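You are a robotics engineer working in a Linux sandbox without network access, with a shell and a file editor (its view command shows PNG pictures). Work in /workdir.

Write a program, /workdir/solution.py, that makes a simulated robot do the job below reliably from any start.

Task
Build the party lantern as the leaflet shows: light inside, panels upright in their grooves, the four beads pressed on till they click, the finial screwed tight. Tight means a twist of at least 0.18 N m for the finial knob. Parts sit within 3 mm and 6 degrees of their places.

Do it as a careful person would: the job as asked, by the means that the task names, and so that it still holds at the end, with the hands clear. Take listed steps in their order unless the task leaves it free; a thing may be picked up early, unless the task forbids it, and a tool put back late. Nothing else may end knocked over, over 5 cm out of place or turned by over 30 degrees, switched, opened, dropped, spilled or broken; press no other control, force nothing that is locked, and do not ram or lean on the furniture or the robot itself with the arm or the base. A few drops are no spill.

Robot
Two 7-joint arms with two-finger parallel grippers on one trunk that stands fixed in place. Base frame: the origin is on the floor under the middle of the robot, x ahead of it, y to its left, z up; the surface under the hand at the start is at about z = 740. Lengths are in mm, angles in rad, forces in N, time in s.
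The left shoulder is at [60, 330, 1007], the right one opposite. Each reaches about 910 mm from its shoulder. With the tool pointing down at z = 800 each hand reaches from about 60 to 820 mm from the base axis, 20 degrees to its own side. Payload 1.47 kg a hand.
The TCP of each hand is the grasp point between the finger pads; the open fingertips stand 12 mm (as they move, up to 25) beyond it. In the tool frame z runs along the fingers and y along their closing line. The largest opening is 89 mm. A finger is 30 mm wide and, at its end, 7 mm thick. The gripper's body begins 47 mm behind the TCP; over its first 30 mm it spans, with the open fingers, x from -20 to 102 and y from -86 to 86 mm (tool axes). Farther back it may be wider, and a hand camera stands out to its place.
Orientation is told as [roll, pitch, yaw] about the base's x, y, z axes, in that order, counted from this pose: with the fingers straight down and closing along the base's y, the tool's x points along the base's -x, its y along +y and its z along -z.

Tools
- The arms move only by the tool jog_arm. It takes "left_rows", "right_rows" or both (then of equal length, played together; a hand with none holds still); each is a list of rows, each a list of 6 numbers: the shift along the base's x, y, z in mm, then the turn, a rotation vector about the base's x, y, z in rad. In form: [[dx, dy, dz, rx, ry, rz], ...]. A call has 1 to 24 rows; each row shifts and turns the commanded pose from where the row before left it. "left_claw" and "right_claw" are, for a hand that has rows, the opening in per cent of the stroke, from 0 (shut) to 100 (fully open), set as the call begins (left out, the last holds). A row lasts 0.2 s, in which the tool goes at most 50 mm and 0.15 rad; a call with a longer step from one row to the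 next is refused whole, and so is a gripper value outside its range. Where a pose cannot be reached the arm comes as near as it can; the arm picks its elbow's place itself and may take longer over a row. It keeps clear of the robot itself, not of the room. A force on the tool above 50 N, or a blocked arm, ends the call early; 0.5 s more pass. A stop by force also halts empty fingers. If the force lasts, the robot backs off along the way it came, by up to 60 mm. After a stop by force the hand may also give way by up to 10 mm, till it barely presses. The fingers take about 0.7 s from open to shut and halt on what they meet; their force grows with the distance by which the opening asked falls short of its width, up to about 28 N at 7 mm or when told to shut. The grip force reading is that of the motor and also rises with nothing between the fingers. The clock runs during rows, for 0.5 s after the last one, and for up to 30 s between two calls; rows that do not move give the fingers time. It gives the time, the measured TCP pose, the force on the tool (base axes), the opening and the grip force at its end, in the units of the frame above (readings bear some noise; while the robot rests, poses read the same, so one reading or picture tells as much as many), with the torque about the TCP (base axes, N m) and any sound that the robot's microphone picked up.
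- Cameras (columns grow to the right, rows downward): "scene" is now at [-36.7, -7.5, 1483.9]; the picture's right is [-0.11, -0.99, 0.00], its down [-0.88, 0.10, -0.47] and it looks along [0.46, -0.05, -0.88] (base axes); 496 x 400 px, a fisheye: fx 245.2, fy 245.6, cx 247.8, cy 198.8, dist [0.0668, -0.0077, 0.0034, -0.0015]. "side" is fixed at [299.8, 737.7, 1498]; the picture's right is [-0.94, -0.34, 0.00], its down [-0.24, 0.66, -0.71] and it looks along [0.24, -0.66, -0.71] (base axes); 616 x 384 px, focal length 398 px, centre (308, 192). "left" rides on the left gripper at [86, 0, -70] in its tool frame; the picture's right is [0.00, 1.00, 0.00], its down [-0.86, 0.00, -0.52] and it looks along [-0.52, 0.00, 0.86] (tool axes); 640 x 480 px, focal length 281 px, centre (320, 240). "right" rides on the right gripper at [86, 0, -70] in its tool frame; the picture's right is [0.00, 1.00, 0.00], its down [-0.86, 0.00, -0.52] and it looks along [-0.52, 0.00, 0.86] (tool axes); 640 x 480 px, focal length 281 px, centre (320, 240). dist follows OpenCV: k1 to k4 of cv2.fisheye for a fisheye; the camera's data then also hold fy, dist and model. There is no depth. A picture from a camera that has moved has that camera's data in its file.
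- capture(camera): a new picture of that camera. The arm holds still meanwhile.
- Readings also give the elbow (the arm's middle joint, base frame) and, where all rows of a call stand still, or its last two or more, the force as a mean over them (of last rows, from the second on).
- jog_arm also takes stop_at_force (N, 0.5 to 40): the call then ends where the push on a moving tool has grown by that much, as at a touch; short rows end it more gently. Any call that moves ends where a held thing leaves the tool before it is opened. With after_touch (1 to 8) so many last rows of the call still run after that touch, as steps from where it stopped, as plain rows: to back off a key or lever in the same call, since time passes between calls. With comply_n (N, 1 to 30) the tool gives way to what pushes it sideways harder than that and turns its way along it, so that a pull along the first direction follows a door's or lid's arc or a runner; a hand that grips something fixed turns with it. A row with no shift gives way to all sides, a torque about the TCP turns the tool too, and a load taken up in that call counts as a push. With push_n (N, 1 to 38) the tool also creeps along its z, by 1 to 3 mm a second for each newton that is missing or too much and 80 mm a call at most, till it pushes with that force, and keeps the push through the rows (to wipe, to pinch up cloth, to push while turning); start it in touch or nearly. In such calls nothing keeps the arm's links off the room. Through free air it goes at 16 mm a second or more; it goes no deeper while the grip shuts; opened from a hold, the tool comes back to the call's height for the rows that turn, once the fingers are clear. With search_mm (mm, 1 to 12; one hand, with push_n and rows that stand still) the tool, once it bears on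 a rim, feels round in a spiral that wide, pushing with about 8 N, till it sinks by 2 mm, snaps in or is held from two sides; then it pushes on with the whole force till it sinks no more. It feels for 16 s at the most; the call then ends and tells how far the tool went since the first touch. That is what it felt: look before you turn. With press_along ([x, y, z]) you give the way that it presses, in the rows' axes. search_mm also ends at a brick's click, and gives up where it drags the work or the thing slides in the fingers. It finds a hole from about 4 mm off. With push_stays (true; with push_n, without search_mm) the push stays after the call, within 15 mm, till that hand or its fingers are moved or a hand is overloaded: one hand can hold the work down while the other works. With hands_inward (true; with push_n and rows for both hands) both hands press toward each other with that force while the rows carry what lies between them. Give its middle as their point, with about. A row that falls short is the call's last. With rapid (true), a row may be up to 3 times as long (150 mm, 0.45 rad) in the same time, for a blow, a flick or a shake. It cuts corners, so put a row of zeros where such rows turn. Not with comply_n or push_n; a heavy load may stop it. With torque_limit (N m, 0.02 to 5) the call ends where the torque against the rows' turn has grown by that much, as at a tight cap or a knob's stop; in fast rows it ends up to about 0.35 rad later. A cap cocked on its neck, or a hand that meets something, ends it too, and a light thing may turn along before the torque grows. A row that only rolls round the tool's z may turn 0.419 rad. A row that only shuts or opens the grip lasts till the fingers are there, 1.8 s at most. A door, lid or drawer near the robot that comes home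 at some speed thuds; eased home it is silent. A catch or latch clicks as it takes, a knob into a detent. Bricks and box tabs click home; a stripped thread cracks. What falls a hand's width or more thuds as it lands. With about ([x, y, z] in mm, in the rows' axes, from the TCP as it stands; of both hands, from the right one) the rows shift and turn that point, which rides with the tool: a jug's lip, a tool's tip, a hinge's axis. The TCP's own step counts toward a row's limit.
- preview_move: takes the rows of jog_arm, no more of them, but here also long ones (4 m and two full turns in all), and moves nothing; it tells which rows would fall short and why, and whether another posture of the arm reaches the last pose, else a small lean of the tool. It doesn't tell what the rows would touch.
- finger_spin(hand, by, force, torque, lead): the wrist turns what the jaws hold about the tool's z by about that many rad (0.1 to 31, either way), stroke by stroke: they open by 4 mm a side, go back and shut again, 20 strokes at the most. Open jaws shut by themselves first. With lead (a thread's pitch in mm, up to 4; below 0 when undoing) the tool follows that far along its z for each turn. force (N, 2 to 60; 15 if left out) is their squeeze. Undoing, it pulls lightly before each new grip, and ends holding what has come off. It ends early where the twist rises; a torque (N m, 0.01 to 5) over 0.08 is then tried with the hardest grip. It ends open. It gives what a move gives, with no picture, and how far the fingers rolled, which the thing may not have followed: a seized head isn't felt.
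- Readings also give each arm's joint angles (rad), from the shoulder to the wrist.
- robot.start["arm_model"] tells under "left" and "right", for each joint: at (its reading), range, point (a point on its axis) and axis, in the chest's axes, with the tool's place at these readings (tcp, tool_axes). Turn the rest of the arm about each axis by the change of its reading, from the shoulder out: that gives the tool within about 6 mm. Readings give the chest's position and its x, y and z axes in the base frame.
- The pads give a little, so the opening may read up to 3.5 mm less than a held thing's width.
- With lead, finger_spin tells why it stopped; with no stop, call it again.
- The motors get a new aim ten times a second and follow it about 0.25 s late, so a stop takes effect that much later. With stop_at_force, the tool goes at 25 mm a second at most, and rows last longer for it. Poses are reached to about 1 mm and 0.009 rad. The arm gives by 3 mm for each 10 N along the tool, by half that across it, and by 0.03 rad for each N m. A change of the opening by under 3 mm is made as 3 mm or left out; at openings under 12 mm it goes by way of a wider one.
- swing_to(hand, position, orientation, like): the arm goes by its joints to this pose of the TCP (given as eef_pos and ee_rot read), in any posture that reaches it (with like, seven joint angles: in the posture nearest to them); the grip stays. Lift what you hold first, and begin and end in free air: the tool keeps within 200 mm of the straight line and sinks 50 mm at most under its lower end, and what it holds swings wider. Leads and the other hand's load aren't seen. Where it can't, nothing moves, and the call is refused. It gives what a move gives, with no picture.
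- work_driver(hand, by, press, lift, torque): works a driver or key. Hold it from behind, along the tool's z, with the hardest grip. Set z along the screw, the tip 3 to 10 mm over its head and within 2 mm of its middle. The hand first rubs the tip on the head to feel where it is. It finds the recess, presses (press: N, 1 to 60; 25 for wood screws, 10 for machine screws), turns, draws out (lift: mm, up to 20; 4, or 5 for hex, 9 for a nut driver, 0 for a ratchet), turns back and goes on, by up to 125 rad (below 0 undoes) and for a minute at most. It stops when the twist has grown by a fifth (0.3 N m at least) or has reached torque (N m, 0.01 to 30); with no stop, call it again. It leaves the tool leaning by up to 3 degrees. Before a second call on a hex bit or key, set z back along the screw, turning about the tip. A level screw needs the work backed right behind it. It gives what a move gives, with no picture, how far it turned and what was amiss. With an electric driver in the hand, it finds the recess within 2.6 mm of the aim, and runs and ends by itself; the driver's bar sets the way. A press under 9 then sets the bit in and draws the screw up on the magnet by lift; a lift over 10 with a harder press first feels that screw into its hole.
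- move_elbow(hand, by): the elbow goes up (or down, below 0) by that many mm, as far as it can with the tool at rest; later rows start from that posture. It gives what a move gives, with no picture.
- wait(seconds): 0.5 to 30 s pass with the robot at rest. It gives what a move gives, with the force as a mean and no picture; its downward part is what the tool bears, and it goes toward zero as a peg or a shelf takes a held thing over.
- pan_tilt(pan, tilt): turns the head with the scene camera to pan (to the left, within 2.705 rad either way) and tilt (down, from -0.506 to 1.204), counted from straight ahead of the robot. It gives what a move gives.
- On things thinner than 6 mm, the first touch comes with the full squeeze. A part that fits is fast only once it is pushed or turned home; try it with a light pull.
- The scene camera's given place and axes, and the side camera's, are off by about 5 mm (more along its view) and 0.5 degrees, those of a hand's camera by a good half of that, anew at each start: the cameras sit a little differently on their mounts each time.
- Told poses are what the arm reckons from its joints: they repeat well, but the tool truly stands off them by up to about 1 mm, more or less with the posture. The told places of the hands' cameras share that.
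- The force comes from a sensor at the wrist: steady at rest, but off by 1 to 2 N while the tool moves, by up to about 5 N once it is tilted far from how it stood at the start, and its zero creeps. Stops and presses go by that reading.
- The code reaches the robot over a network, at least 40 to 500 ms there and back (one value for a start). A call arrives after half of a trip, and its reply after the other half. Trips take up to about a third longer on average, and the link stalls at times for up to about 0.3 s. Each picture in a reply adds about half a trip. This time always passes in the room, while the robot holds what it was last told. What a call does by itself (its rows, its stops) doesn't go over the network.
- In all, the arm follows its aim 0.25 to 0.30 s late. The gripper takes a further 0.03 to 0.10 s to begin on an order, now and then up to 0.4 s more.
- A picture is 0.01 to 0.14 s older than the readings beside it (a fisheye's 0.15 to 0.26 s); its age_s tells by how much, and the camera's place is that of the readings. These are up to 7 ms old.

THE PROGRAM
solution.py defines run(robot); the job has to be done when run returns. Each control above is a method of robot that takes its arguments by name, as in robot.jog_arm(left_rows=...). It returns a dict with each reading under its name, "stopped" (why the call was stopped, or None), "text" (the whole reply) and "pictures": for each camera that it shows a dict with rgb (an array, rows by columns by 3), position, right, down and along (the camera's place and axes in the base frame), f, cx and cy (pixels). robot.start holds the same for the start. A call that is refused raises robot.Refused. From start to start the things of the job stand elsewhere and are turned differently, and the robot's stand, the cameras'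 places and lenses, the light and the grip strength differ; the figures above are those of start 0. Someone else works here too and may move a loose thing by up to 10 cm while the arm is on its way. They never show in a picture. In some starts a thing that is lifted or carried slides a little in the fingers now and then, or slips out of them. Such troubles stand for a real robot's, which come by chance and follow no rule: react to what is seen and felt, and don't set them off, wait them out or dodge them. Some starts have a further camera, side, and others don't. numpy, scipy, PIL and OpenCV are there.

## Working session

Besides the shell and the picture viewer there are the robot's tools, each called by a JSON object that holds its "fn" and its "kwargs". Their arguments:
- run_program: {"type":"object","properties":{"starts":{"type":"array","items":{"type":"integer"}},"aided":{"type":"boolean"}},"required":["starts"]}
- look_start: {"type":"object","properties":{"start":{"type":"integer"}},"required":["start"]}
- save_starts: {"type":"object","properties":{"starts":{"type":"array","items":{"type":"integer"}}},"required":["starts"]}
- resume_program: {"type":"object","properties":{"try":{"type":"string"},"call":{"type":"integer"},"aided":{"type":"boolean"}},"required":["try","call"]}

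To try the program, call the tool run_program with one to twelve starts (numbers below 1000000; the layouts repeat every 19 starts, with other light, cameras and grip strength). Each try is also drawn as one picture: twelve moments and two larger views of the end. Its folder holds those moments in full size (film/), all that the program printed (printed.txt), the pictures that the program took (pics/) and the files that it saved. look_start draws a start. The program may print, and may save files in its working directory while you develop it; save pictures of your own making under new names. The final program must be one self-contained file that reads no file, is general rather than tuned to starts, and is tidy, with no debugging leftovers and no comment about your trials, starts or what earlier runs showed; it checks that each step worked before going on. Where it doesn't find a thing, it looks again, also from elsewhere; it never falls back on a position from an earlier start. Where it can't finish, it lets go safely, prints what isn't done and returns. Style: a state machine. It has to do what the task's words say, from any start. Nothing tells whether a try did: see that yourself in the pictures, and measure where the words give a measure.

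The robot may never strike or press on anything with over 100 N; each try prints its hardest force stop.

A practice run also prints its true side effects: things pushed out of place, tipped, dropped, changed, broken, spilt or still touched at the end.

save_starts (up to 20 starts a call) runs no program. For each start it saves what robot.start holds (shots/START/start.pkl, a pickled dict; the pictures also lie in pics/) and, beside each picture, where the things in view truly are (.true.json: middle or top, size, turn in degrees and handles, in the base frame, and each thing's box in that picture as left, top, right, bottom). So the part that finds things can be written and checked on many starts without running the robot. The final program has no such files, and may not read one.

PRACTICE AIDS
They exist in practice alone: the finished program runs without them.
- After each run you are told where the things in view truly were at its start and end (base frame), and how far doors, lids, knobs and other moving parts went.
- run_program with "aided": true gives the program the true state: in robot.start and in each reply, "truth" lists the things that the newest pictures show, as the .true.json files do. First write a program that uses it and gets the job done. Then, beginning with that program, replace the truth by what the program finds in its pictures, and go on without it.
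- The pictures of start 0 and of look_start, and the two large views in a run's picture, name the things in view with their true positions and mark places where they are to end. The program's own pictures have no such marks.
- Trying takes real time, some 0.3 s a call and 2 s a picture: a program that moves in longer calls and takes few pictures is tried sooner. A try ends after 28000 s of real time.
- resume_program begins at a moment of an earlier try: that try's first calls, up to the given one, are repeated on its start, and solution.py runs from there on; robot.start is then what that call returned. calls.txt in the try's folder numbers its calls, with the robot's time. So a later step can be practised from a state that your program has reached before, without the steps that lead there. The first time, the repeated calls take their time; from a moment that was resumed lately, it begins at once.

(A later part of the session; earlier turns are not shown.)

```bash
cd /workdir && cat src/h_build.py
```

```text
# ------------------------------------------------------------------ the state machine

class Builder:
    """Each state is a method that does its share of the work and gives the next state."""

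    TRIES = 14          # for each part
    HOME = 2.5          # how near a part has to be to its place
    TWIST = 0.25        # N m, for the finial

    def __init__(self, robot):
        self.robot, self.scene = robot, Scene()
        self.arms = [Arm(robot, "left"), Arm(robot, "right")]
        self.planner = Planner(self.scene, self.arms)
        self.state, self.todo, self.tries = "begin", list(STEPS), 0
        self.unmeasured, self.views = list(self.arms), []
        self.thing = self.plan = self.lost_at = None
        self.afterwards, self.doubts, self.pulls, self.tight = None, [], 0, False

    def run(self):
        while self.state:
            mark(self)  #dev
            try:
                self.state = getattr(self, self.state)()
            except (Trouble, self.robot.Refused) as trouble:
                print(f"{self.state}: {trouble}")
                note("TROUBLE", trouble)  #dev
                self.tries += 1
                ending = {"give_up": "finish", "finish": None}
                self.state = ending.get(self.state, "recover" if self.tries < self.TRIES + 4 else "give_up")
        left = [f"{name} ({count})" for name, count in Counter(step.kind.name for step in self.todo).items()]
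        print("Not done: " + ", ".join(left + self.doubts) if left + self.doubts else "The lantern is built.")

    # ---- helpers

    @property
    def arm(self):
        return self.planner.working

    @property
    def step(self):
        return self.todo[0]

    @property
    def width(self):
        return GRIPS[self.thing.kind].width

    @property
    def held(self):
        """The held part's pose in the tool's frame, or None."""
        return self.plan.arm.load[0][1] if self.plan and self.plan.arm.load else None

    @held.setter
    def held(self, at):
        self.plan.arm.load = [] if at is None else [(self.thing.kind.shape, at)]

    @property
    def clicked(self):
        return any(arm.clicked for arm in self.arms)

    def travel(self, arm, goal, opening=None):
        self.planner.hand_over_to(arm)
        arm.move(self.planner.route(arm, goal, max(arm.opening, opening or 0)), opening)

    def look_at(self, point, height, twist=None, arm=None):
        if arm is None:
            arm = min((arm for arm in self.arms if not arm.load),
                      key=lambda a: np.linalg.norm(point - a.shoulder) - 150 * (a is self.arm))
        if twist is None:
            twist = float(np.clip(arm.twist, -2, 2))
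        self.travel(arm, self.planner.view(arm, point, height, twist), STROKE)
        return arm.look()

    def look_again(self, point, height):
        """Looks at the point from another side."""
        return self.look_at(point, height, self.arm.twist - math.copysign(1.6, self.arm.twist), self.arm)

    def seek(self, pictures, centre, radius):
        self.scene.find((LARGE_ROOF, FRAME, SMALL_ROOF, LIGHT, POST, PANEL, BEAD, FINIAL), pictures,
                        self.scene.spots(centre, radius))

    def lose(self, thing):
        self.lost_at = thing.middle
        self.scene.loose.remove(thing)
        return "choose"

    def holding(self):
        return abs(self.plan.arm.opening - self.width) < min(5.0, 0.6 * self.width)

    def expect_held(self):
        if not self.holding():
            raise Trouble(f"the {self.thing.kind.name} has left the fingers")

    def see_held(self, carried=True):
        """Takes a picture, and measures in it how the part sits in the fingers."""
        self.expect_held()
        picture = self.arm.look()
        fit = self.scene.fit_held(self.thing.kind, self.held, picture, carried)
        if fit.support > 0.35:
            held, planned = inverse(picture.tool) @ fit.pose, inverse(self.plan.hold.tool)
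            if fit.level_support < 0.3:
                held[[0, 2], 3] = self.held[[0, 2], 3]
            self.held = pose(held[:3, 3], planned[:3, :3]) if gap_between(held, planned)[1] < 0.02 else held
        return picture

    def sees_lantern(self, picture):
        """Measures where the lantern stands, which may have been pushed."""
        scene, held = self.scene, [(shape, picture.tool @ at) for shape, at in self.arm.load]
        return scene.track_lantern([picture], held) or (scene.find_lantern([picture], 130, held)
                                                        and scene.track_lantern([picture], held))

    def pick_pose(self):
        """The pose in which the part is to be taken, moved as it has been seen to move since the plan was made."""
        return self.thing.kind.nearest(self.thing.pose, self.plan.seen) @ inverse(self.plan.seen) @ self.plan.pick.part

    def goal(self):
        """The pose in which the part is to be left."""
        if not self.plan.seats:
            return self.plan.put.part
        depth = RIMS[self.thing.kind][0]
        entry = self.scene.base @ raised(self.step.place, depth)
        return self.thing.kind.nearest(upright(entry[:3, 3] - Z * depth, yaw_of(entry)), self.plan.put.part)

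    def short_by(self):
        """How far the held part is above its place."""
        return (self.plan.arm.tool @ self.held)[2, 3] - self.goal()[2, 3]

    def in_place(self, at):
        """Whether a pose is that of this step's part in the lantern."""
        kind = self.step.kind
        distance, angle = gap_between(kind.nearest(self.scene.base @ self.step.place, at), at)
        return distance < (5.0 if kind is FINIAL else self.HOME + 0.5) and angle < 0.07

    def left_at_place(self):
        """Whether the part has been let go at its place."""
        return (self.thing in self.scene.loose and self.plan is not None and self.plan.seats
                and apart(self.thing.pose, self.goal()) < 20)

    def let_go(self):
        """Opens the fingers and lifts them off the part."""
        arm, thing = self.arm, self.thing
        thing.pose, thing.sure, self.held = arm.tool @ self.held, False, None
        self.scene.loose.append(thing)
        arm.set_fingers(self.width + GAP)
        arm.rise()

    # ---- states: finding

    def begin(self):
        """Finds the base in the first pictures, or else by looking over the table."""
        if self.scene.find_lantern([arm.picture(self.robot.start["pictures"][arm.side]) for arm in self.arms], 400):
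            return "measure"
        self.afterwards = "measure"
        return "relocate"

    def relocate(self):
        """Looks for the lantern from above, further and further from its last place."""
        scene = self.scene
        for shift in ((0, 0), (-90, 90), (-90, -90), (60, 200), (60, -200), (-150, 300), (-150, -300)):
            point = np.r_[scene.base[:2, 3] + shift, MAT]
            if scene.find_lantern([self.look_at(point, scene.lantern.high[2] + 80)], 400):
                return self.afterwards
        self.tries += 3
        raise Trouble("the lantern is not in view")

    def measure(self):
        """Measures one arm's camera on the base, and has it look over its side of the kit."""
        scene, arm = self.scene, self.unmeasured[0]
        views, side = [], math.copysign(1, arm.twist)
        for twist in (1.9, 0.3, -1.4):
            views.append(self.look_at(scene.base[:3, 3], 195, side * twist, arm))
        if not scene.find_lantern(views[-1:], 140):
            self.tries, self.afterwards = self.tries + 1, "choose"
            return "relocate"
        base, support = calibrate(views, scene.base)
        note("calibrated", arm.side, base, support, step_between(MOUNT, views[0].mount) * [1, 1, 1, 1e3, 1e3, 1e3])  #dev
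        if support < 0.5:
            raise Trouble("the views of the base don't agree")
        scene.base, arm.mount = base, views[0].mount
        views += [self.look_at(base[:3, 3] + (-60, across * arm.sign, 0), 215, None, arm) for across in (200, 380)]
        self.views += views
        self.unmeasured.remove(arm)
        return "choose"

    def take_stock(self):
        """Finds the mat, the leaflet and the parts in the pictures taken so far."""
        scene = self.scene
        if not scene.find_store(self.views):
            self.views = [self.look_at(scene.base[:3, 3] + 230 * heading(self.tries + k * FULL / 6), 220)
                          for k in range(6)]
            raise Trouble("the posts and panels were not found")
        scene.find_leaflet(self.views)
        self.seek(self.views, apply(scene.mat, (*MAT_MIDDLE, 0)), 520)
        self.views, self.tries = [], 0
        return "choose"

    def search(self):
        """Looks where a part was last seen and, if there is no other of its kind, all over the mat and around it."""
        scene, kind = self.scene, self.step.kind
        points = [apply(scene.mat, (*(MAT_MIDDLE + (x, y)), 0)) for x in (-130, 110) for y in range(-380, 381, 190)]
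        point = np.r_[(self.arm.tool[:3, 3] if self.lost_at is None else self.lost_at)[:2], MAT]
        self.lost_at = None
        while True:
            pictures = []
            for look in (self.look_at, self.look_again):
                if scene.missing(kind):
                    pictures.append(look(point, 165))
                    self.seek(pictures, point, 260)
            if any(thing.kind is kind for thing in scene.loose):
                return "choose"
            if not points:
                self.tries += 4
                raise Trouble(f"the {kind.name} was not found")
            points.sort(key=lambda p: -np.linalg.norm(p - point))
            point = points.pop()

    def inspect(self):
        """Looks closely, from two sides, at a part that lies or leans."""
        scene, thing = self.scene, self.thing
        point = np.r_[thing.middle[:2], MAT]
        pictures = [self.look_at(point, 90), self.look_again(point, 90)]
        found = scene.sightings(thing.kind, pictures, scene.spots(point, 24), thing)
        if not found:
            self.tries += 1
            return self.lose(thing)
        thing.kind, thing.pose, thing.sure = found[0].kind, found[0].fit.pose, True
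        note("inspected", thing.kind.name, thing.pose, found[0].fit.support, found[0].colour, "headroom", scene.headroom(thing.kind.shape, thing.pose))  #dev
        done = thing.kind is self.step.kind and self.left_at_place() and self.in_place(thing.pose)
        return "tick_off" if done else "choose"

    def choose(self):
        """Picks a part for the next step, and plans how to move it."""
        if not self.todo or self.tries >= self.TRIES:
            return "give_up"
        if self.unmeasured or self.scene.mat is None:
            return "measure" if self.unmeasured else "take_stock"
        planner, place = self.planner, self.step.place
        if self.pulls < 3 and any(step.kind is FRAME for step in self.todo) and planner.pull():
            return "draw_near"
        things = [thing for thing in self.scene.loose if thing.kind is self.step.kind]
        if not things or self.lost_at is not None:
            return "search"
        target = self.scene.base @ place
        things.sort(key=lambda t: (t is not self.thing, np.linalg.norm((t.middle - target[:3, 3])[:2]) > 90,
                                   tilt_of(t.pose) > 0.3, abs(t.pose[0, 3] - target[0, 3])))
        for self.thing in things:
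            if not self.thing.sure:
                return "inspect"
            self.plan = planner.plan(self.thing, place)
            if self.plan:
                return "approach"
        if any(thing.failed for thing in things):
            for thing in things:
                thing.failed.clear()
            return "choose"
        self.tries += 2
        raise Trouble(f"there is no way to take the {self.step.kind.name}")

    def draw_near(self):
        """Draws a base that stands too far away toward the robot, by the top of its nearest rod."""
        scene, self.pulls = self.scene, self.pulls + 1
        arm, shift = self.planner.pull()
        rod = max(((*rod, ROD_TOP - 19 + tip_reach(5)) for rod in RODS), key=lambda p: apply(scene.base, p) @ shift)
        hover = arm.posed(apply(scene.base, rod) + Z * 45, math.copysign(QUARTER, arm.twist))
        self.travel(arm, hover, 24)
        if not self.sees_lantern(arm.look()) or apart(hover, pose(apply(scene.base, rod))) > 10:
            self.afterwards = "choose"
            return "relocate"
        arm.move([pose(apply(scene.base, rod) + Z * 45, hover[:3, :3])])
        if arm.lower(45, 6):
            raise Trouble("the fingers met something beside the rod")
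        arm.set_fingers(0)
        start = arm.tool
        if arm.opening > 1.5:
            arm.follow([shifted(arm.aim, shift * share) for share in np.linspace(0.1, 1, 10)], stop_at_force=15)
        scene.base = shifted(scene.base, (arm.tool - start)[:3, 3] * (1, 1, 0))
        arm.set_fingers(24)
        arm.rise()
        self.afterwards = "choose"
        return "choose" if self.sees_lantern(arm.look()) else "relocate"

    # ---- states: taking

    def approach(self):
        """Goes above the part, and makes sure that it still is where it was."""
        plan, thing = self.plan, self.thing
        hover = raised(plan.pick.part, plan.pick.lift) @ plan.hold.tool
        self.travel(plan.arm, hover @ pose(-Z * plan.hold.back), self.width + GAP)
        self.tries += 1
        support = self.scene.track(thing, self.arm.look())
        if support < Scene.GLIMPSED:
            return self.lose(thing)
        if support < Scene.SEEN:
            thing.failed.append((plan.arm, plan.pick.part @ plan.hold.tool))
            return "inspect"
        distance, angle = gap_between(self.pick_pose(), plan.pick.part)
        if distance > 4 or angle > 0.15:
            thing.sure = self.scene.stands_on_mat(thing.kind, thing.pose)
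            return "choose"
        return "reach"

    def reach(self):
        """Feels down around the part; under the edge of a fallen panel the fingers come in at a slant."""
        arm, plan, thing = self.arm, self.plan, self.thing
        part, back = self.pick_pose(), plan.hold.back
        thing.failed.append((arm, plan.pick.part @ plan.hold.tool))
        arm.move([raised(part, plan.pick.lift) @ plan.hold.tool @ pose(-Z * back)])
        stopped = arm.lower(plan.pick.lift, 6)
        if back and not stopped:
            self.scene.track(thing, arm.look())
            part = self.pick_pose()
            arm.settle(np.eye(4), part @ plan.hold.tool @ pose(-Z * back), 1.0)
            stopped = arm.follow([arm.aim @ pose(Z * step) for step in np.arange(2, back + 1, 2)], stop_at_force=4)
        if stopped:
            if arm.tool[2, 3] > (part @ plan.hold.tool)[2, 3] + 2.5:
                raise Trouble(f"the fingers met something beside the {thing.kind.name}")
            arm.follow([raised(arm.tool, 0.5 if back else 1.5)])
        if self.scene.track(thing, arm.look()) < Scene.GLIMPSED or apart(self.pick_pose(), part) > 3.5:
            raise Trouble(f"the {thing.kind.name} is not between the fingers")
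        return "grasp"

    def grasp(self):
        """Closes on the part and lifts it."""
        arm, plan, thing, part = self.arm, self.plan, self.thing, self.pick_pose()
        hover = raised(part, plan.pick.lift) @ plan.hold.tool
        arm.set_fingers(0)
        if not (self.holding() or plan.hold.back and arm.opening > self.width):     # lifting squares it
            raise Trouble(f"the fingers closed to {arm.opening:.0f} mm on the {thing.kind.name}")
        held = inverse(plan.hold.tool)
        held[[0, 2], 3] = (inverse(arm.tool) @ part)[[0, 2], 3]
        self.held = held
        self.scene.loose.remove(thing)
        if thing.kind is FINIAL and plan.seats and gap_between(part, self.goal())[0] < 10 and tilt_of(part) < 0.1:
            return "screw"          # it sits on its thread, and lifting it would lift the roofs
        if arm.follow([raised(arm.aim, 12), raised(arm.aim, 28)], stop_at_force=20):
            raise Trouble(f"the {thing.kind.name} did not come up")
        arm.move([hover])
        thing.failed.clear()
        self.see_held(carried=False)
        return "carry"

    def carry(self):
        """Takes the part to just above where it is to go."""
        for arm in self.arms:
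            arm.clicked = False
        arm = self.plan.arm
        hover = raised(self.goal(), self.plan.put.lift) @ inverse(self.held)
        if self.plan.seats and arm.span(hover) > arm.SPAN + 4:
            return "take_back"
        self.travel(arm, arm.within_reach(raised(hover, 35 if self.thing.kind in LONG else 16)))
        if arm.follow([hover], stop_at_force=6):        # the part may have slid down on the way
            arm.follow([raised(arm.aim, 5)])
        return "line_up" if self.plan.seats else "find_slot" if self.thing.kind is PANEL else "set_down"

    def take_back(self):
        self.plan = self.plan._replace(put=self.plan.pick, seats=False)
        return "carry"

    def set_down(self):
        """Leaves the part on the mat, to be taken again with a better hold."""
        arm, put = self.arm, self.plan.put
        self.see_held()
        arm.move([raised(put.part, put.lift) @ inverse(self.held)])
        if arm.lower(put.lift, 4):
            arm.follow([raised(arm.tool, 1.0)])
        self.let_go()
        self.thing.pose = self.scene.at_rest(self.thing.kind, self.thing.pose, MAT)
        return "choose"

    def find_slot(self):
        """Brings a panel that had fallen exactly over the slot of a rack."""
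        arm, put = self.arm, self.plan.put
        for _ in range(2):
            picture = self.see_held()
            moved = self.scene.track_rack(put.part @ pose(PANEL.shape.middle), picture,
                                          [(PANEL.shape, picture.tool @ self.held)])
            put = put._replace(part=moved @ put.part)
            self.plan = self.plan._replace(put=put)
            arm.move([raised(put.part, put.lift) @ inverse(self.held)])
            arm.settle(self.held, raised(put.part, put.lift), 1.0)
        return "enter"

    # ---- states: placing

    def line_up(self):
        """Brings the held part exactly over its place, as the hand's camera sees both."""
        arm = self.arm
        for _ in range(3):
            if not self.sees_lantern(self.see_held()):
                self.tries, self.afterwards = self.tries + 1, "carry"
                return "relocate" if self.tries < self.TRIES else "take_back"
            wanted = raised(self.goal(), self.plan.put.lift)
            error = step_between(arm.tool @ self.held, wanted)
            note("error", error * [1, 1, 1, 1e3, 1e3, 1e3])  #dev
            if np.abs(error[:2]).max() > 12 or np.abs(error[3:]).max() > 0.15:
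                self.tries += 1
                return "carry" if self.tries < self.TRIES else "take_back"
            arm.settle(self.held, wanted, 1.0 if self.thing.kind in (*LONG, FINIAL) else 1.4)
            note("settled", step_between(arm.tool @ self.held, wanted) * [1, 1, 1, 1e3, 1e3, 1e3])  #dev
            if np.abs(error[:2]).max() < 2.5 and np.abs(error[3:]).max() < 0.025:
                break
        return "enter" if self.thing.kind is PANEL else "seat"

    def enter(self):
        """Tries a panel on its grooves or its slot with a light touch, since a hard one would swing it."""
        arm, last = self.arm, np.zeros(2)
        if self.plan.seats:     # low enough, whether it has slid or not
            low = RIMS[PANEL][0] - 7 - np.clip((self.held - inverse(self.plan.hold.tool))[2, 3], 0, 25)
            shifts = [(1.3, 0), (0, 0.9), (2.5, 0), (4, 0)]
        else:
            low, shifts = 8, [(0, 0.8), (0, 1.6), (0, 2.4)]
        for shift in [last, *(side * np.array(shift) for shift in shifts for side in (1, -1))]:
            if shift.any():
                above = raised(arm.aim, 4)
                arm.follow([above, above, shifted(above, self.goal()[:3, :2] @ (shift - last))])
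            for _ in range(2):
                stopped = arm.creep(self.short_by() - low, 3)
                note("crept", shift, self.short_by(), arm.force, arm.torque)  #dev
                self.expect_held()
                if not stopped:
                    return "seat" if self.plan.seats else "leave_in_rack"
            last = shift
        raise Trouble("the panel does not find its way in")

    def leave_in_rack(self):
        self.arm.creep(self.short_by() - 1, 3)
        self.let_go()
        return "choose"

    def seat(self):
        """Lowers the part till it is home, feeling for the way in where it stays on a rim."""
        arm, kind = self.arm, self.thing.kind
        home = 9.5 if kind in KNOBS else 8 if kind is PANEL else self.HOME      # nothing stops a panel that low
        for _ in range(8):
            depth = self.short_by()
            arm.lower(depth + 2.5, 6, [depth - rim for rim in RIMS[kind]])
            note("lowered", self.short_by(), arm.force)  #dev
            self.expect_held()
            if self.short_by() < home:
                return {BEAD: "click", FINIAL: "screw"}.get(kind, "release")
            if self.short_by() > depth - 2:
                depth = self.short_by()
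                if kind is not PANEL:
                    arm.press(10, 0.4, search_mm=3)
                    note("searched", self.short_by(), arm.force)  #dev
                if self.short_by() > max(depth - 2, home):
                    break
        if self.tries > 1 and self.short_by() < 20 and kind not in KNOBS:
            return "release"        # it may have slid in the fingers unseen; the check will tell
        raise Trouble(f"the {kind.name} stops {self.short_by():.0f} mm short of its place")

    def click(self):
        """Presses the bead on as hard as the fingers can hold it."""
        arm = self.arm
        if not self.clicked:
            arm.press(17, 1.6, comply_n=2)
            note("pressed", self.short_by(), arm.force, arm.clicked)  #dev
        if self.short_by() > 6 and not self.clicked:
            raise Trouble("the bead does not go onto its rod")
        self.let_go()
        return "check" if self.clicked else "press_home"

    def press_home(self):
        """Presses the bead on with the shut fingertips, harder each time, till it clicks."""
        def above():
            return self.goal()[:3, 3] + Z * (BEAD.shape.high[2] + 20)

        self.tries += 2
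        point = above()
        arm, hover = self.planner.tips_at(point)
        self.travel(arm, hover, 0)
        if not self.sees_lantern(arm.look()) or np.linalg.norm(above() - point) > 8:
            return "check"
        arm.settle(np.eye(4), shifted(hover, above() - point), 1.0)
        if arm.lower(24, 4, [12]):
            for force in (24, 31, 38):
                if not self.clicked:
                    arm.press(force, 1.6, comply_n=2)
                    note("pressed", force, arm.tool[2, 3] - hover[2, 3] + 20, arm.force, arm.clicked)  #dev
            for _ in range(5):
                if not self.clicked and 30 < np.linalg.norm(arm.force) < 46.5:
                    arm.jog([np.r_[-Z, 0, 0, 0], np.zeros(6), np.zeros(6)])
                    note("pressed more", arm.force, arm.clicked)  #dev
            arm.follow([raised(arm.aim, 20)])
        arm.rise(self.width + GAP)
        return "check"

    def screw(self):
        """Runs the finial down its thread till it bears."""
        arm, lowest = self.arm, (self.goal() @ inverse(self.held))[2, 3] - 1
        for _ in range(4):
            arm.spin(31, force=20, torque=0.08, lead=1.25)
            note("spun", self.short_by(), arm.force)  #dev
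            stopped = arm.stopped
            if arm.tool[2, 3] < lowest:
                arm.move([raised(arm.aim, lowest + 2 - arm.tool[2, 3])])
            if stopped:
                break
        return "tighten"

    def tighten(self):
        """Turns the finial with the hardest grip till the twist is reached, pressing so that the lantern stays put."""
        arm = self.arm
        for _ in range(4):
            if arm.twist < -1.8:
                arm.move(arm.sweep(arm.aim, arm.posed(arm.aim[:3, 3], -0.5), arm.twist))
            arm.set_fingers(0)
            self.expect_held()
            arm.jog([np.r_[0, 0, 0, -0.018 * Z]] * 24, torque_limit=self.TWIST, push_n=4, press_along=[0, 0, -1])
            self.tight = "torque" in str(arm.stopped)
            if self.tight:
                return "release"
            arm.set_fingers(self.width + GAP)
        self.tries += 3
        return "screw" if self.tries < self.TRIES else "give_up"

    def release(self):
        self.let_go()
        return "check"

    def check(self):
        """Looks whether the part sits in its place, from two sides if in doubt; else it is taken up again."""
        scene, thing, kind, placed = self.scene, self.thing, self.thing.kind, False
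        for look in (self.arm.look, lambda: self.look_again(self.goal()[:3, 3] + Z * kind.shape.high[2], 90)):
            picture = look()
            placed |= self.sees_lantern(picture)
            place = kind.nearest(scene.base @ self.step.place, thing.pose)
            fit = max((Fit(kind.shape, raised(place, height), [picture], [0.5, 0.5, 3, 0.01, 0.01, 0.02],
                           scene.bodies(thing)) for height in (0, *RIMS[kind])), key=lambda fit: fit.support)
            note("checked", inverse(place) @ fit.pose, fit.support, fit.count)  #dev
            seen = fit.support > (0.8 if not placed else 0.5 if kind is FINIAL else 0.66)
            if seen:
                thing.pose, thing.sure = fit.pose, True
            if (seen and self.in_place(fit.pose)) or (kind is BEAD and self.clicked):
                return "tick_off"
        self.tries += 1
        if self.tight and not thing.sure:
            return "tick_off"       # the twist has told that it is on
        if not placed and self.tries < self.TRIES:
            self.afterwards = "check"
            return "relocate"
        print(f"check: the {kind.name} is not in its place")
        return "choose"

    def tick_off(self):
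        """Goes on to the next step, once a bead has clicked and the finial is tight."""
        kind = self.thing.kind
        if kind is BEAD and not self.clicked:
            if self.tries < self.TRIES - 4:
                return "press_home"
            self.doubts.append("a bead has not clicked")
        if kind is FINIAL and not self.tight:
            return "choose"
        self.scene.loose.remove(self.thing)
        self.scene.add_to_lantern(self.todo.pop(0))
        self.tries, self.thing = 0, None
        return "choose"

    # ---- states: trouble and the end

    def recover(self):
        """Gets the hand clear, and goes on from what it finds between its fingers."""
        arm = self.arm
        if arm is None:
            return "choose"
        if self.held is not None:
            self.planner.working = arm = self.plan.arm
            if self.holding():
                over_place = apart(arm.tool @ self.held, self.goal()) < 20
                rise = self.plan.put.lift - self.short_by() if over_place else 30
                if not arm.follow([arm.within_reach(raised(arm.aim, max(rise, 5)))], stop_at_force=15):
                    return "carry" if self.tries < self.TRIES or not self.plan.seats else "take_back"
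            self.let_go()
            return "check" if self.left_at_place() else self.lose(self.thing)
        if self.thing in self.scene.loose and apart(self.thing.pose, self.scene.base) > 90:
            self.thing.sure = False
            arm.set_fingers(max(arm.opening, self.width + GAP))
        if self.plan and self.plan.hold.back:
            arm.follow([arm.aim @ pose(-Z * self.plan.hold.back)], stop_at_force=15)
        arm.move([arm.within_reach(raised(arm.aim, np.clip(1000 - arm.aim[2, 3], 5, 70)))])
        return "check" if self.left_at_place() else "choose"

    def give_up(self):
        """Sets down what is still held, right where it is."""
        if self.held is not None:
            self.planner.working = arm = self.plan.arm
            if self.holding():
                arm.lower(arm.tool[2, 3] - MAT, 4)
            self.let_go()
        return "finish"

    def finish(self):
        """Takes the hands away from the work."""
        for arm in self.arms:
            self.planner.park(arm)


def run(robot):
    Builder(robot).run()
```

```bash
cd /workdir && cat src/a_head.py src/b_shape.py
```

```text
"""Builds the party lantern in the order of its leaflet.

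The hand cameras find the parts: colour marks give a rough pose, and a fit of the part's
edges gives the exact one.  A state machine (Builder) then takes each part through
choose, approach, grasp, carry, seat, fasten, release and check.

Lengths are in mm and angles in rad.  A pose is a 4x4 matrix; a part's own frame has
its origin in the middle of its foot and z along its axis.
"""
import functools
import heapq
import itertools
import math
from collections import Counter, namedtuple

import cv2
import numpy as np
from scipy.spatial import ConvexHull
from scipy.spatial.transform import Rotation

# ------------------------------------------------------------------ poses

X, Y, Z = np.eye(3)
DOWN = np.diag([-1.0, 1.0, -1.0])       # the tool's axes with the fingers straight down
QUARTER, HALF, FULL = math.pi / 2, math.pi, 2 * math.pi


def unit(v):
    return np.asarray(v, float) / (np.linalg.norm(v) + 1e-12)


def turn(vector):
    return cv2.Rodrigues(np.asarray(vector, float))[0]


def turn_of(matrix):
    return Rotation.from_matrix(matrix).as_rotvec()


def pose(position=(0, 0, 0), axes=None):
    result = np.eye(4)
    result[:3, 3] = position
    if axes is not None:
        result[:3, :3] = axes
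    return result


def inverse(p):
    return pose(-p[:3, :3].T @ p[:3, 3], p[:3, :3].T)


def apply(p, points):
    return np.asarray(points, float) @ p[:3, :3].T + p[:3, 3]


def shifted(p, shift):
    return pose(p[:3, 3] + shift, p[:3, :3])


def nudged(p, step, axes=np.eye(3)):
    """The pose shifted by step[:3] and turned about its origin by step[3:6], both in axes."""
    return pose(p[:3, 3] + axes @ step[:3], turn(axes @ step[3:6]) @ p[:3, :3])


def step_between(a, b):
    """The shift and the turn, in the base's axes, that take the pose a to b."""
    return np.r_[b[:3, 3] - a[:3, 3], turn_of(b[:3, :3] @ a[:3, :3].T)]


def gap_between(a, b):
    """How far apart two poses are: a distance and an angle."""
    step = step_between(a, b)
    return np.linalg.norm(step[:3]), np.linalg.norm(step[3:])


def raised(p, height):
    return shifted(p, Z * height)


def upright(position, yaw=0.0):
    return pose(position, turn(Z * yaw))


def yaw_of(p):
    return np.arctan2(p[..., 1, 0] - p[..., 0, 1], p[..., 0, 0] + p[..., 1, 1])


def tilt_of(p):
    return math.acos(np.clip(p[2, 2], -1, 1))


def rotation_onto(a, b):
    """The least turn that takes the direction a to b."""
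    return unit(np.cross(a, b)) * math.acos(np.clip(unit(a) @ unit(b), -1, 1))


def wrap(angle, period=FULL):
    return (angle + period / 2) % period - period / 2


def heading(angle):
    return np.array([math.cos(angle), math.sin(angle), 0.0])


def apart(a, b):
    """The level distance of two poses."""
    return float(np.linalg.norm(a[:2, 3] - b[:2, 3]))


def ramp(value, zero, one):
    return np.clip((value - zero) / (one - zero), 0, 1)


# ------------------------------------------------------------------ shapes

TONES = ("red", "green", "gold", "brown", "white", "paper", "dark", "gleam")
CORNERS = ((1, 1), (-1, 1), (-1, -1), (1, -1))


def box(x, y, z):
    return [(i, j, k) for i in x for j in y for k in z]


def square(half, z, centre=(0, 0)):
    return [(centre[0] + i * half, centre[1] + j * half, z) for i, j in CORNERS]


def circle(radius, z, centre=(0, 0), sides=24):
    return [(centre[0] + radius * math.cos(a), centre[1] + radius * math.sin(a), z)
            for a in np.arange(sides) * FULL / sides]


def turned(profile, centre=(0, 0), sides=24):
    return [point for radius, z in profile for point in circle(radius, z, centre, sides)]


def spaced(a, b, spacing):
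    count = max(1, round(np.linalg.norm(b - a) / spacing))
    return a + (np.arange(count)[:, None] + 0.5) / count * (b - a)


class Shape:
    """Convex solids, and sample points on those of their edges that a picture can show."""

    def __init__(self, spacing=2.0):
        self.spacing = spacing
        self.hulls, self.planes, self.tones = [], [], []
        self.edges = np.zeros((0, 14))      # point, tangent, two face normals, tone, is a rim
        self.wire = np.zeros((0, 3))        # points on all edges, for clearances

    def edge(self, a, b, first, second, tone, rim, keep):
        rest = np.r_[unit(b - a), first, second, TONES.index(tone), rim]
        rows = [np.r_[point, rest] for point in spaced(a, b, self.spacing) if keep(point)]
        self.edges = np.vstack([self.edges, *rows])

    def solid(self, points, tone, keep=lambda point: True):
        """Adds the convex hull of the points; keep(point) tells which of its edges show."""
        hull = ConvexHull(np.asarray(points, float))
        self.hulls.append(hull.points[hull.vertices])
        self.planes.append(np.unique(hull.equations.round(5), axis=0))
        self.tones.append(tone)
        wire = [self.wire, self.hulls[-1]]
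        for face, others in enumerate(hull.neighbors):
            for corner, other in enumerate(others):
                first, second = hull.equations[face, :3], hull.equations[other, :3]
                if other > face and first @ second < 0.99999:
                    a, b = hull.points[np.delete(hull.simplices[face], corner)]
                    wire.append(spaced(a, b, 2 * self.spacing))
                    if keep:
                        self.edge(a, b, first, second, tone, False, keep)
        self.wire = np.vstack(wire)
        return self

    def rim(self, loop, face, tone, keep=lambda point: True):
        """Adds the rim of a face: anticlockwise about its normal for a hole, else clockwise."""
        loop = np.asarray(loop, float)
        for a, b in zip(loop, np.roll(loop, -1, axis=0)):
            self.edge(a, b, face, unit(np.cross(face, b - a)), tone, True, keep)
        return self

    def add(self, other, at):
        axes = at[:3, :3]
        self.hulls += [apply(at, hull) for hull in other.hulls]
        for planes in other.planes:
            normals = planes[:, :3] @ axes.T
            self.planes.append(np.c_[normals, planes[:, 3] - normals @ at[:3, 3]])
        self.tones += other.tones
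        vectors = (other.edges[:, 3:12].reshape(-1, 3) @ axes.T).reshape(-1, 9)
        self.edges = np.vstack([self.edges, np.c_[apply(at, other.edges[:, :3]), vectors, other.edges[:, 12:]]])
        self.wire = np.vstack([self.wire, apply(at, other.wire)])
        return self

    def finish(self):
        corners = np.vstack(self.hulls)
        self.corners = corners[ConvexHull(corners).vertices]
        self.low, self.high = corners.min(0), corners.max(0)
        self.middle = (self.low + self.high) / 2
        self.balls = [(h.mean(0), np.linalg.norm(h - h.mean(0), axis=1).max()) for h in self.hulls]
        self.wire = self.wire[np.unique(np.round(self.wire / 2), axis=0, return_index=True)[1]]
        return self

    def bottom(self, at):
        """The height of its lowest point in this pose."""
        return float(apply(at, self.corners)[:, 2].min())

    def hides(self, eye, points):
        """Which of the points lie behind this shape as seen from the eye (own frame)."""
        hidden = np.zeros(len(points), bool)
        rays = points - eye
        squares = (rays * rays).sum(1)
        for planes, (centre, radius) in zip(self.planes, self.balls):
            along = np.clip(rays @ (centre - eye) / squares, 0, 1)
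            near = np.linalg.norm(eye + along[:, None] * rays - centre, axis=1) < radius
            near = np.flatnonzero(near & ~hidden)
            if len(near):
                rate = rays[near] @ planes[:, :3].T
                rate[np.abs(rate) < 1e-9] = 1e-9
                hit = -(planes[:, :3] @ eye + planes[:, 3]) / rate
                enter = np.where(rate < 0, hit, 0).max(1)
                leave = np.where(rate > 0, hit, 1).min(1)
                hidden[near] = enter < leave
        return hidden

    def distance(self, points, limit):
        """How near the points (own frame) come at the least, up to limit; below 0 inside."""
        points = points[((points > self.low - limit) & (points < self.high + limit)).all(1)]
        if not len(points):
            return limit
        return min(limit, min((points @ p[:, :3].T + p[:, 3]).max(1).min() for p in self.planes))


def joined(bodies):
    """One shape made of (shape, pose) pairs."""
    whole = Shape()
    for shape, at in bodies:
        whole.add(shape, at)
    return whole.finish()


def clearance(shape, at, other, there, limit):
    """The room between two shapes, up to limit."""
    to_other = inverse(there) @ at
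    corners = apply(to_other, shape.corners)
    if (corners.min(0) > other.high + limit).any() or (corners.max(0) < other.low - limit).any():
        return limit
    return min(other.distance(apply(to_other, shape.wire), limit),
               shape.distance(apply(inverse(to_other), other.wire), limit))
```

```bash
cd /workdir && cat src/c_parts.py
```

```text
# ------------------------------------------------------------------ the hand

STROKE = 89.0
MOUNT = pose((86.3, 0, -70.2), turn(Y * -0.5438) @ turn(Z * QUARTER))       # the camera's told pose on the tool


def tip_reach(opening):
    """How far the fingertips stand beyond the TCP."""
    return math.sqrt(55.0 ** 2 - (opening / 2 - 9.0) ** 2) - 30.04


def finger_shape():
    """The finger on the tool's +y side, with the middle of its pad's end at the origin."""
    def slab(half, faces, end, radius, back):
        arc = [(half - radius + radius * math.cos(a), end - radius + radius * math.sin(a))
               for a in np.linspace(0, QUARTER, 4)] + [(half, back)]
        return [(side * x, y, z) for x, z in arc for side in (-1, 1) for y in faces]

    shape = Shape(1.0)
    shape.solid(slab(14.8, (0, 3.7), -0.9, 3, -39), "dark", lambda p: p[2] > -35)
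    shape.solid(slab(16, (3.7, 7), 0.4, 4, -40), "dark", lambda p: p[2] > -17)
    shape.solid(box((-8, 8), (7, 12.5), (-40, -9)), "dark", None)
    shape.solid(box((-17, 17), (2, 20), (-58, -41)), "dark", None)
    return shape.finish()


def palm_shape():
    """The gripper's body with its camera and the wrist."""
    shape = Shape(3.0)
    shape.solid(box((-22, 22), (-52, 52), (-47,)) + box((-37, 37), (-52, 52), (-150,)), "white", None)
    shape.solid(box((-57, -30), (-17, 17), (-125, -80)), "dark", None)
    shape.solid(box((72, 105), (-14, 14), (-100, -78)) + box((90, 96), (-14, 14), (-65,)), "dark", None)
    shape.solid(box((72,), (-8, 8), (-100, -85)) + box((37,), (-8, 8), (-132, -115)), "dark", None)
    shape.solid(turned([(42, -150), (48, -290)], sides=8), "white", None)
    return shape.finish()


FINGER, PALM = finger_shape(), palm_shape()
LINK = Shape(3.0).solid(box((-16, 16), (2, 20), (-44,)) + box((-16, 16), (45,), (-60, -85))
                        + box((-16, 16), (8,), (-85,)), "dark", None).finish()
CUFF = Shape(20.0).solid(box((-29, 29), (-52, 52), (-60, -46.5)), "white", None).finish()     # the palm's edge, in view
FOREARM = Shape(8.0).solid(turned([(55, -45), (55, 350)], sides=8), "white", None).finish()


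def finger_poses(tool, opening):
    return [tool @ upright((0, side * opening / 2, tip_reach(opening)), QUARTER * (1 - side))
            for side in (1, -1)]


def hand_bodies(tool, opening):
    """The two fingers, then the rest of the hand, as (shape, pose) pairs."""
    fingers = finger_poses(tool, opening)
    return [(shape, at) for shape in (FINGER, LINK) for at in fingers] + [(PALM, tool)]


@functools.lru_cache(maxsize=None)
def hand_shapes(opening):
    """The fingers as one shape and the rest of the hand as another, in the tool's frame."""
    bodies = hand_bodies(np.eye(4), opening)
    return joined(bodies[:2]), joined(bodies[2:])


# ------------------------------------------------------------------ the kit

TABLE, MAT = 740.0, 749.0               # levels
PLATE, ROD_TOP = 20.0, 146.0            # heights in the lantern's base
RACK_TOP = 19.0
RODS = [(55.0 * i, 55.0 * j) for i, j in CORNERS]


def base_shape():
    shape = Shape(3.0).solid(square(75, 0) + square(75, PLATE), "brown", None)
    shape.rim(square(75, PLATE)[::-1], Z, "brown")
    for rod in RODS:
        shape.solid(turned([(2.5, PLATE), (2.5, ROD_TOP - 2), (1.2, ROD_TOP)], rod, 12), "gold",
                    lambda p: p[2] > PLATE + 5)
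        shape.rim(square(10.3, PLATE, rod), Z, "brown")
    return shape.solid(turned([(23.9, PLATE), (23.9, PLATE + 5.6)]), "gold").finish()


def light_shape():
    shape = Shape(2.0).solid(turned([(19, 0), (19, 28), (18.3, 28.7), (16.5, 29)]), "white")
    shape.rim(circle(16.1, 29), Z, "white")
    flame = turned([(3.3, 32.3), (4.1, 34.8), (3.5, 39.3), (0.6, 46.3)], sides=12)
    return shape.solid(flame, "gold", lambda p: p[2] > 32.8).finish()


def post_shape():
    shape = Shape(2.0).solid(square(6, 0) + square(6, 110), "red", None)
    for i, j in CORNERS:
        shape.solid(box((2.7 * i, 10 * i), (2.7 * j, 10 * j), (0, 110)), "red",
                    lambda p: abs(p[:2]).max() > 6.5 and 0 < p[2] < 110)
    quarter = np.array([(10, 10), (10, 2.7), (6, 2.7), (6, -2.7), (10, -2.7)], float)
    outline = np.vstack([quarter @ turn(Z * k * QUARTER)[:2, :2] for k in range(4)])
    shape.rim(np.c_[outline, np.full(20, 110)], Z, "gleam").rim(circle(3.05, 110, sides=12), Z, "gleam")
    for k in range(4):
        side = upright((0, 0, 0), k * QUARTER)
        for left in (-10, 2.7):
            face = apply(side, [(10, left, 0), (10, left, 110), (10, left + 7.3, 110), (10, left + 7.3, 0)])
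            shape.rim(face, side[:3, 0], "red", lambda p: p[2] < 0.1)
    return shape.rim(np.c_[outline[::-1], np.zeros(20)], -Z, "gleam").finish()


def panel_shape():
    shape = Shape(1.0).solid(box((-48, 48), (-2, 2), (0, 101)), "gold", lambda p: p[2] < 101 or abs(p[0]) < 48)
    top = [(48 * i, 2 * j, 101) for i, j in CORNERS[::-1]]
    return shape.rim(top, Z, "gleam", lambda p: abs(p[0]) > 47.9).finish()


def rack_shape():
    shape = Shape(3.0).solid(box((-49, 49), (-10.5, 10.5), (0, RACK_TOP)), "dark", None)
    return shape.rim([(49 * i, 2.5 * j, RACK_TOP) for i, j in CORNERS], Z, "gleam").rim(
        [(49 * i, 10 * j, RACK_TOP) for i, j in CORNERS[::-1]], Z, "gleam").finish()


def frame_shape():
    shape = Shape(3.0)
    for side in (1, -1):
        shape.solid(box((35.3 * side, 72 * side), (-72, 72), (0, 12)), "brown", None)
        shape.solid(box((-35.3, 35.3), (35.3 * side, 72 * side), (0, 12)), "brown", None)
    shape.rim(square(71.9, 12)[::-1], Z, "brown").rim(square(35.3, 12), Z, "brown")
    for rod in RODS:
        shape.rim(circle(3.5, 12, rod, 12), Z, "brown")
    return shape.finish()


def bead_shape():
    return Shape(1.5).solid(turned([(9, 0), (9, 15), (6.4, 18.6), (2.5, 20.8)]), "gold").finish()


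def large_roof_shape():
    shape = Shape(2.5)
    shape.solid(square(66, 33) + square(66, 36.6) + square(38, 45), "green", None)
    shape.solid(square(38, 45) + square(18, 56), "green", None)
    shape.rim(square(66, 36.6)[::-1], Z, "green", lambda p: abs(p[:2]).min() < 62)
    shape.solid(square(18, 56) + square(18, 76), "red", lambda p: p[2] > 59)
    shape.solid(square(5, 76) + square(5, 90) + square(3, 96), "red", lambda p: 77 < p[2] < 95.9)
    shape.solid(turned([(2.5, 96), (2.5, 109), (1.8, 110)], sides=12), "gold", lambda p: p[2] > 97)
    shape.solid(square(32, 0) + square(39.5, 7.5) + square(39.5, 33), "red", None)
    return shape.finish()


def small_roof_shape():
    shape = Shape(2.0).solid(square(40, 0) + square(40, 2.7) + square(11, 12), "green", None)
    shape.rim(square(40, 2.7)[::-1], Z, "green", lambda p: abs(p[:2]).min() < 36)
    shape.solid(square(11, 12) + square(11, 26), "red", lambda p: p[2] > 15)
    return shape.rim(square(5.5, 26), Z, "red").finish()


def finial_shape():
    shape = Shape(1.5)
    shape.solid(turned([(10.4, 0), (12.9, 3.2), (12.9, 13.4), (9.6, 16.7), (6.3, 19)]), "gold", lambda p: p[2] < 18.9)
    shape.solid(turned([(6.3, 19), (8.3, 23.9), (5.7, 30.1), (0.6, 35)]), "gold", lambda p: p[2] > 19.1)
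    return shape.finish()


def marks(tone, points, weight=1.0):
    """Points at which a thing shows the tone or, with a weight below 0, doesn't."""
    return [(*point, TONES.index(tone), weight) for point in points]


def border(half, z, along):
    """Points on the sides of a square."""
    return [p for t in along for p in ((half, t, z), (-half, t, z), (t, half, z), (t, -half, z))]


def column(heights, x=0.0, y=0.0):
    return [(x, y, z) for z in heights]


def lying(radius, middle, axis=Y):
    """The pose of a part that lies on its side."""
    return pose(Z * radius, turn(axis * QUARTER)) @ pose(-Z * middle)


class Kind:
    """A sort of thing.

    period is the turn about its axis after which it looks the same (0 if it is round).
    Its marks within core of the middle show however it is turned.  rests are the poses
    in which it can stand or lie, each with the headings that differ.
    """

    def __init__(self, name, shape, period, core, signs, count=1, side=None, headings=None):
        self.name, self.shape, self.period, self.core, self.count = name, shape, period, core, count
        self.marks = np.array(signs, float)
        if headings is None:
            headings = np.arange(0, period or 0.1, QUARTER / 12)
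        self.rests = [(np.eye(4), headings)]
        self.flip = pose(Z * shape.hulls[0][:, 2].max(), turn(Y * HALF))     # turns its body end for end
        if side is not None:
            self.rests.append((side, np.arange(0, FULL, FULL / (48 if period else 12))))

    def ways_to_lie(self, middle):
        """Poses with its middle at this point: upright, and on its side, level or slanting."""
        turns = [turn(Z * yaw) @ turn(Y * tilt) for tilt in (1.15, QUARTER, 2.0) for yaw in np.arange(16) * FULL / 16]
        return [pose(middle, axes) @ pose(-self.shape.middle) for axes in [np.eye(3), *turns]]

    def twins(self, at):
        """The poses that look the same as this one."""
        if not self.period and tilt_of(at) > 0.1:
            at = self.nearest(at, pose(axes=turn(rotation_onto(Z, at[:3, 2]))
                                       @ turn(Z * math.atan2(at[1, 2], at[0, 2]))))
        ends = [at, at @ self.flip] if self is POST and tilt_of(at) > 1 else [at]
        return [end @ upright((0, 0, 0), yaw) for end in ends
                for yaw in np.arange(0, FULL - 0.01, self.period or FULL / 24)]

    def nearest(self, at, like):
        """Of the poses that look the same as at, the one that is turned most like the other."""
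        yaw = yaw_of(inverse(at) @ like)
        return at @ upright((0, 0, 0), yaw - wrap(yaw, self.period) if self.period else yaw)


BASE = Kind("base", base_shape(), QUARTER, 70,
            marks("brown", circle(66, PLATE, sides=8) + border(69, PLATE, (-68, -35, 35)))
            + marks("gold", circle(23, 25, sides=6) + [(*rod, z) for rod in RODS for z in (60, 100, 138)])
            + marks("brown", border(86, PLATE, (-60, 0, 60)), -0.4))
LIGHT = Kind("light", light_shape(), 0, 15,
             marks("white", circle(14, 21, sides=6) + circle(12, 10, sides=6)) + marks("gold", column((35, 38)), 3)
             + marks("white", circle(32, 22, sides=8), -0.85), side=lying(19, 15))
POST = Kind("post", post_shape(), QUARTER, 10,
            marks("red", column((6, 25, 45, 55, 65, 85)) + square(7, 109) + square(7, 4))
            + marks("red", circle(20, 108, sides=8), -0.5), count=4, side=lying(10, 55))
PANEL = Kind("panel", panel_shape(), HALF, 5,
             marks("gold", [(x, 0, 99) for x in range(-44, 45, 11)] + column((40, 60, 80), 45)
                   + column((40, 60, 80), -45)) + marks("gold", [(-58, 0, 99), (58, 0, 99)], -1), count=4)
FRAME = Kind("top frame", frame_shape(), QUARTER, 62,
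             marks("brown", circle(61, 12, sides=8) + border(67, 12, (-66, -35, 35)) + border(41, 12, (-40, 0)))
             + marks("brown", border(82, 12, (-60, 0, 60)) + square(20, 12), -0.7))
BEAD = Kind("bead", bead_shape(), 0, 12,
            marks("gold", circle(6, 11, sides=6) + column((4, 17))) + marks("gold", circle(19, 10, sides=10), -0.7),
            count=4, side=lying(9, 10))
LARGE_ROOF = Kind("large roof", large_roof_shape(), QUARTER, 60,
                  marks("green", border(59, 38, (-45, 0, 45)) + border(42, 44, (0,))) + marks("red", square(11, 75))
                  + marks("green", border(76, 36, (-55, 0, 55)), -0.7))
SMALL_ROOF = Kind("small roof", small_roof_shape(), QUARTER, 36,
                  marks("green", border(33, 4, (-22, 0, 22))) + marks("red", square(7, 24))
                  + marks("green", border(50, 3, (-32, 0, 32)), -0.7))
FINIAL = Kind("finial", finial_shape(), 0, 12,
              marks("gold", circle(10, 8, sides=6) + column((3, 14, 22, 26, 29)))
              + marks("gold", circle(24, 8, sides=10), -0.5), side=lying(12.9, 8))
KNOBS = (BEAD, FINIAL)      # these two may be taken for each other
LONG = (POST, PANEL)        # these two may slide far in the fingers, or swing there

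# The blossoms on either face of a panel, as x and z, and its poses on each of its four edges.
BLOSSOMS = np.array([(26, 81), (-24.3, 52.3), (27.7, 24.7), (-16.3, 74.3), (11.3, 66.7), (-6, 37.7), (17.3, 39.7)])
ON_EDGE = [pose(Z * (48 if k % 2 else 50.5), turn(Y * k * QUARTER)) @ pose(-PANEL.shape.middle) for k in range(4)]

# The posts stand on a row of pins on the mat and the panels in a row of racks beside them.
# The mat's frame has its origin under the first pin.
MAT_MIDDLE, MAT_HALF, MAT_CORNER = np.array([90.0, -155.0]), np.array([159.5, 379.0]), 18.0
STORED = ([(POST, upright((60.0 * k, 0, 0))) for k in range(4)]
          + [(PANEL, upright((60.0 * k, 130, 0), QUARTER)) for k in range(4)])
HOLDERS = {POST: Shape().solid(square(2, 0) + square(2, 26), "dark", None).finish(), PANEL: rack_shape()}
STORE = Kind("rows of posts and panels", joined((kind.shape, at) for kind, at in STORED), FULL, 10,
             [(*apply(at, mark[:3]), *mark[3:]) for kind, at in STORED for mark in kind.marks],
             headings=np.arange(-0.6, 0.61, 0.025))
LEAFLET = Kind("leaflet", Shape(5.0).solid(box((-8, 180), (-220, 220), (0,)) + box((-8,), (-220, 220), (15,))
                                           + box((152, 180), (-220, 220), (272,)), "paper", None).finish(), FULL, 30,
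               marks("paper", [(x, y, 10 + 1.56 * x) for x in (4, 20, 50) for y in np.linspace(-195, 195, 9)])
               + marks("paper", [(-16, y, 0) for y in np.linspace(-195, 195, 14)]
                       + [(x, y, 10 + 1.56 * x) for x in (4, 20) for y in (-235, 235)], -1),
               headings=np.arange(-0.6, 0.61, 0.04))


# The steps of the leaflet, each with the part's place in the base's frame, and for each
# kind the heights above its place at which it passes a rim; the first has to be met exactly.
Step = namedtuple("Step", "kind place")
FRAME_FOOT, ROOF_FOOT = 122.0, 126.5
STEPS = ([Step(LIGHT, upright(Z * PLATE))]
         + [Step(POST, upright((*rod, FRAME_FOOT - 110))) for rod in RODS]
         + [Step(PANEL, upright(55 * heading(k * QUARTER) + Z * PLATE, (k + 1) * QUARTER)) for k in range(4)]
         + [Step(FRAME, upright(Z * FRAME_FOOT))]
         + [Step(BEAD, upright((*rod, FRAME_FOOT + 12.7))) for rod in RODS]
         + [Step(LARGE_ROOF, upright(Z * ROOF_FOOT)), Step(SMALL_ROOF, upright(Z * (ROOF_FOOT + 76))),
            Step(FINIAL, upright(Z * (ROOF_FOOT + 102)))])
RIMS = {LIGHT: (5.6,), POST: (134, 8), PANEL: (102, 126), FRAME: (24,), BEAD: (11, 6), LARGE_ROOF: (7.5,),
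        SMALL_ROOF: (34, 20, 14), FINIAL: (8,)}

# How a part is taken: the fingers close along its y to this width, on one of the points
# touches (the best first), which lies bite behind their tips.
Grip = namedtuple("Grip", "width bite touches")
GRIPS = {LIGHT: Grip(38, 11, [(0, 0, 20)]),
         POST: Grip(20, 16, [(0, 0, z) for z in (91, 73, 55)]),
         PANEL: Grip(4, 18, [(x, 0, z) for z in (70, 86) for x in (0, -20, 20)]),
         FRAME: Grip(36.7, 6, [(0, -53.65, 7)]),
         BEAD: Grip(18, 7, [(0, 0, 9.5)]),
         LARGE_ROOF: Grip(36, 9, [(0, 0, 68)]),
         SMALL_ROOF: Grip(22, 6.5, [(0, 0, 21)]),
         FINIAL: Grip(25.8, 7.5, [(0, 0, 10)])}
```

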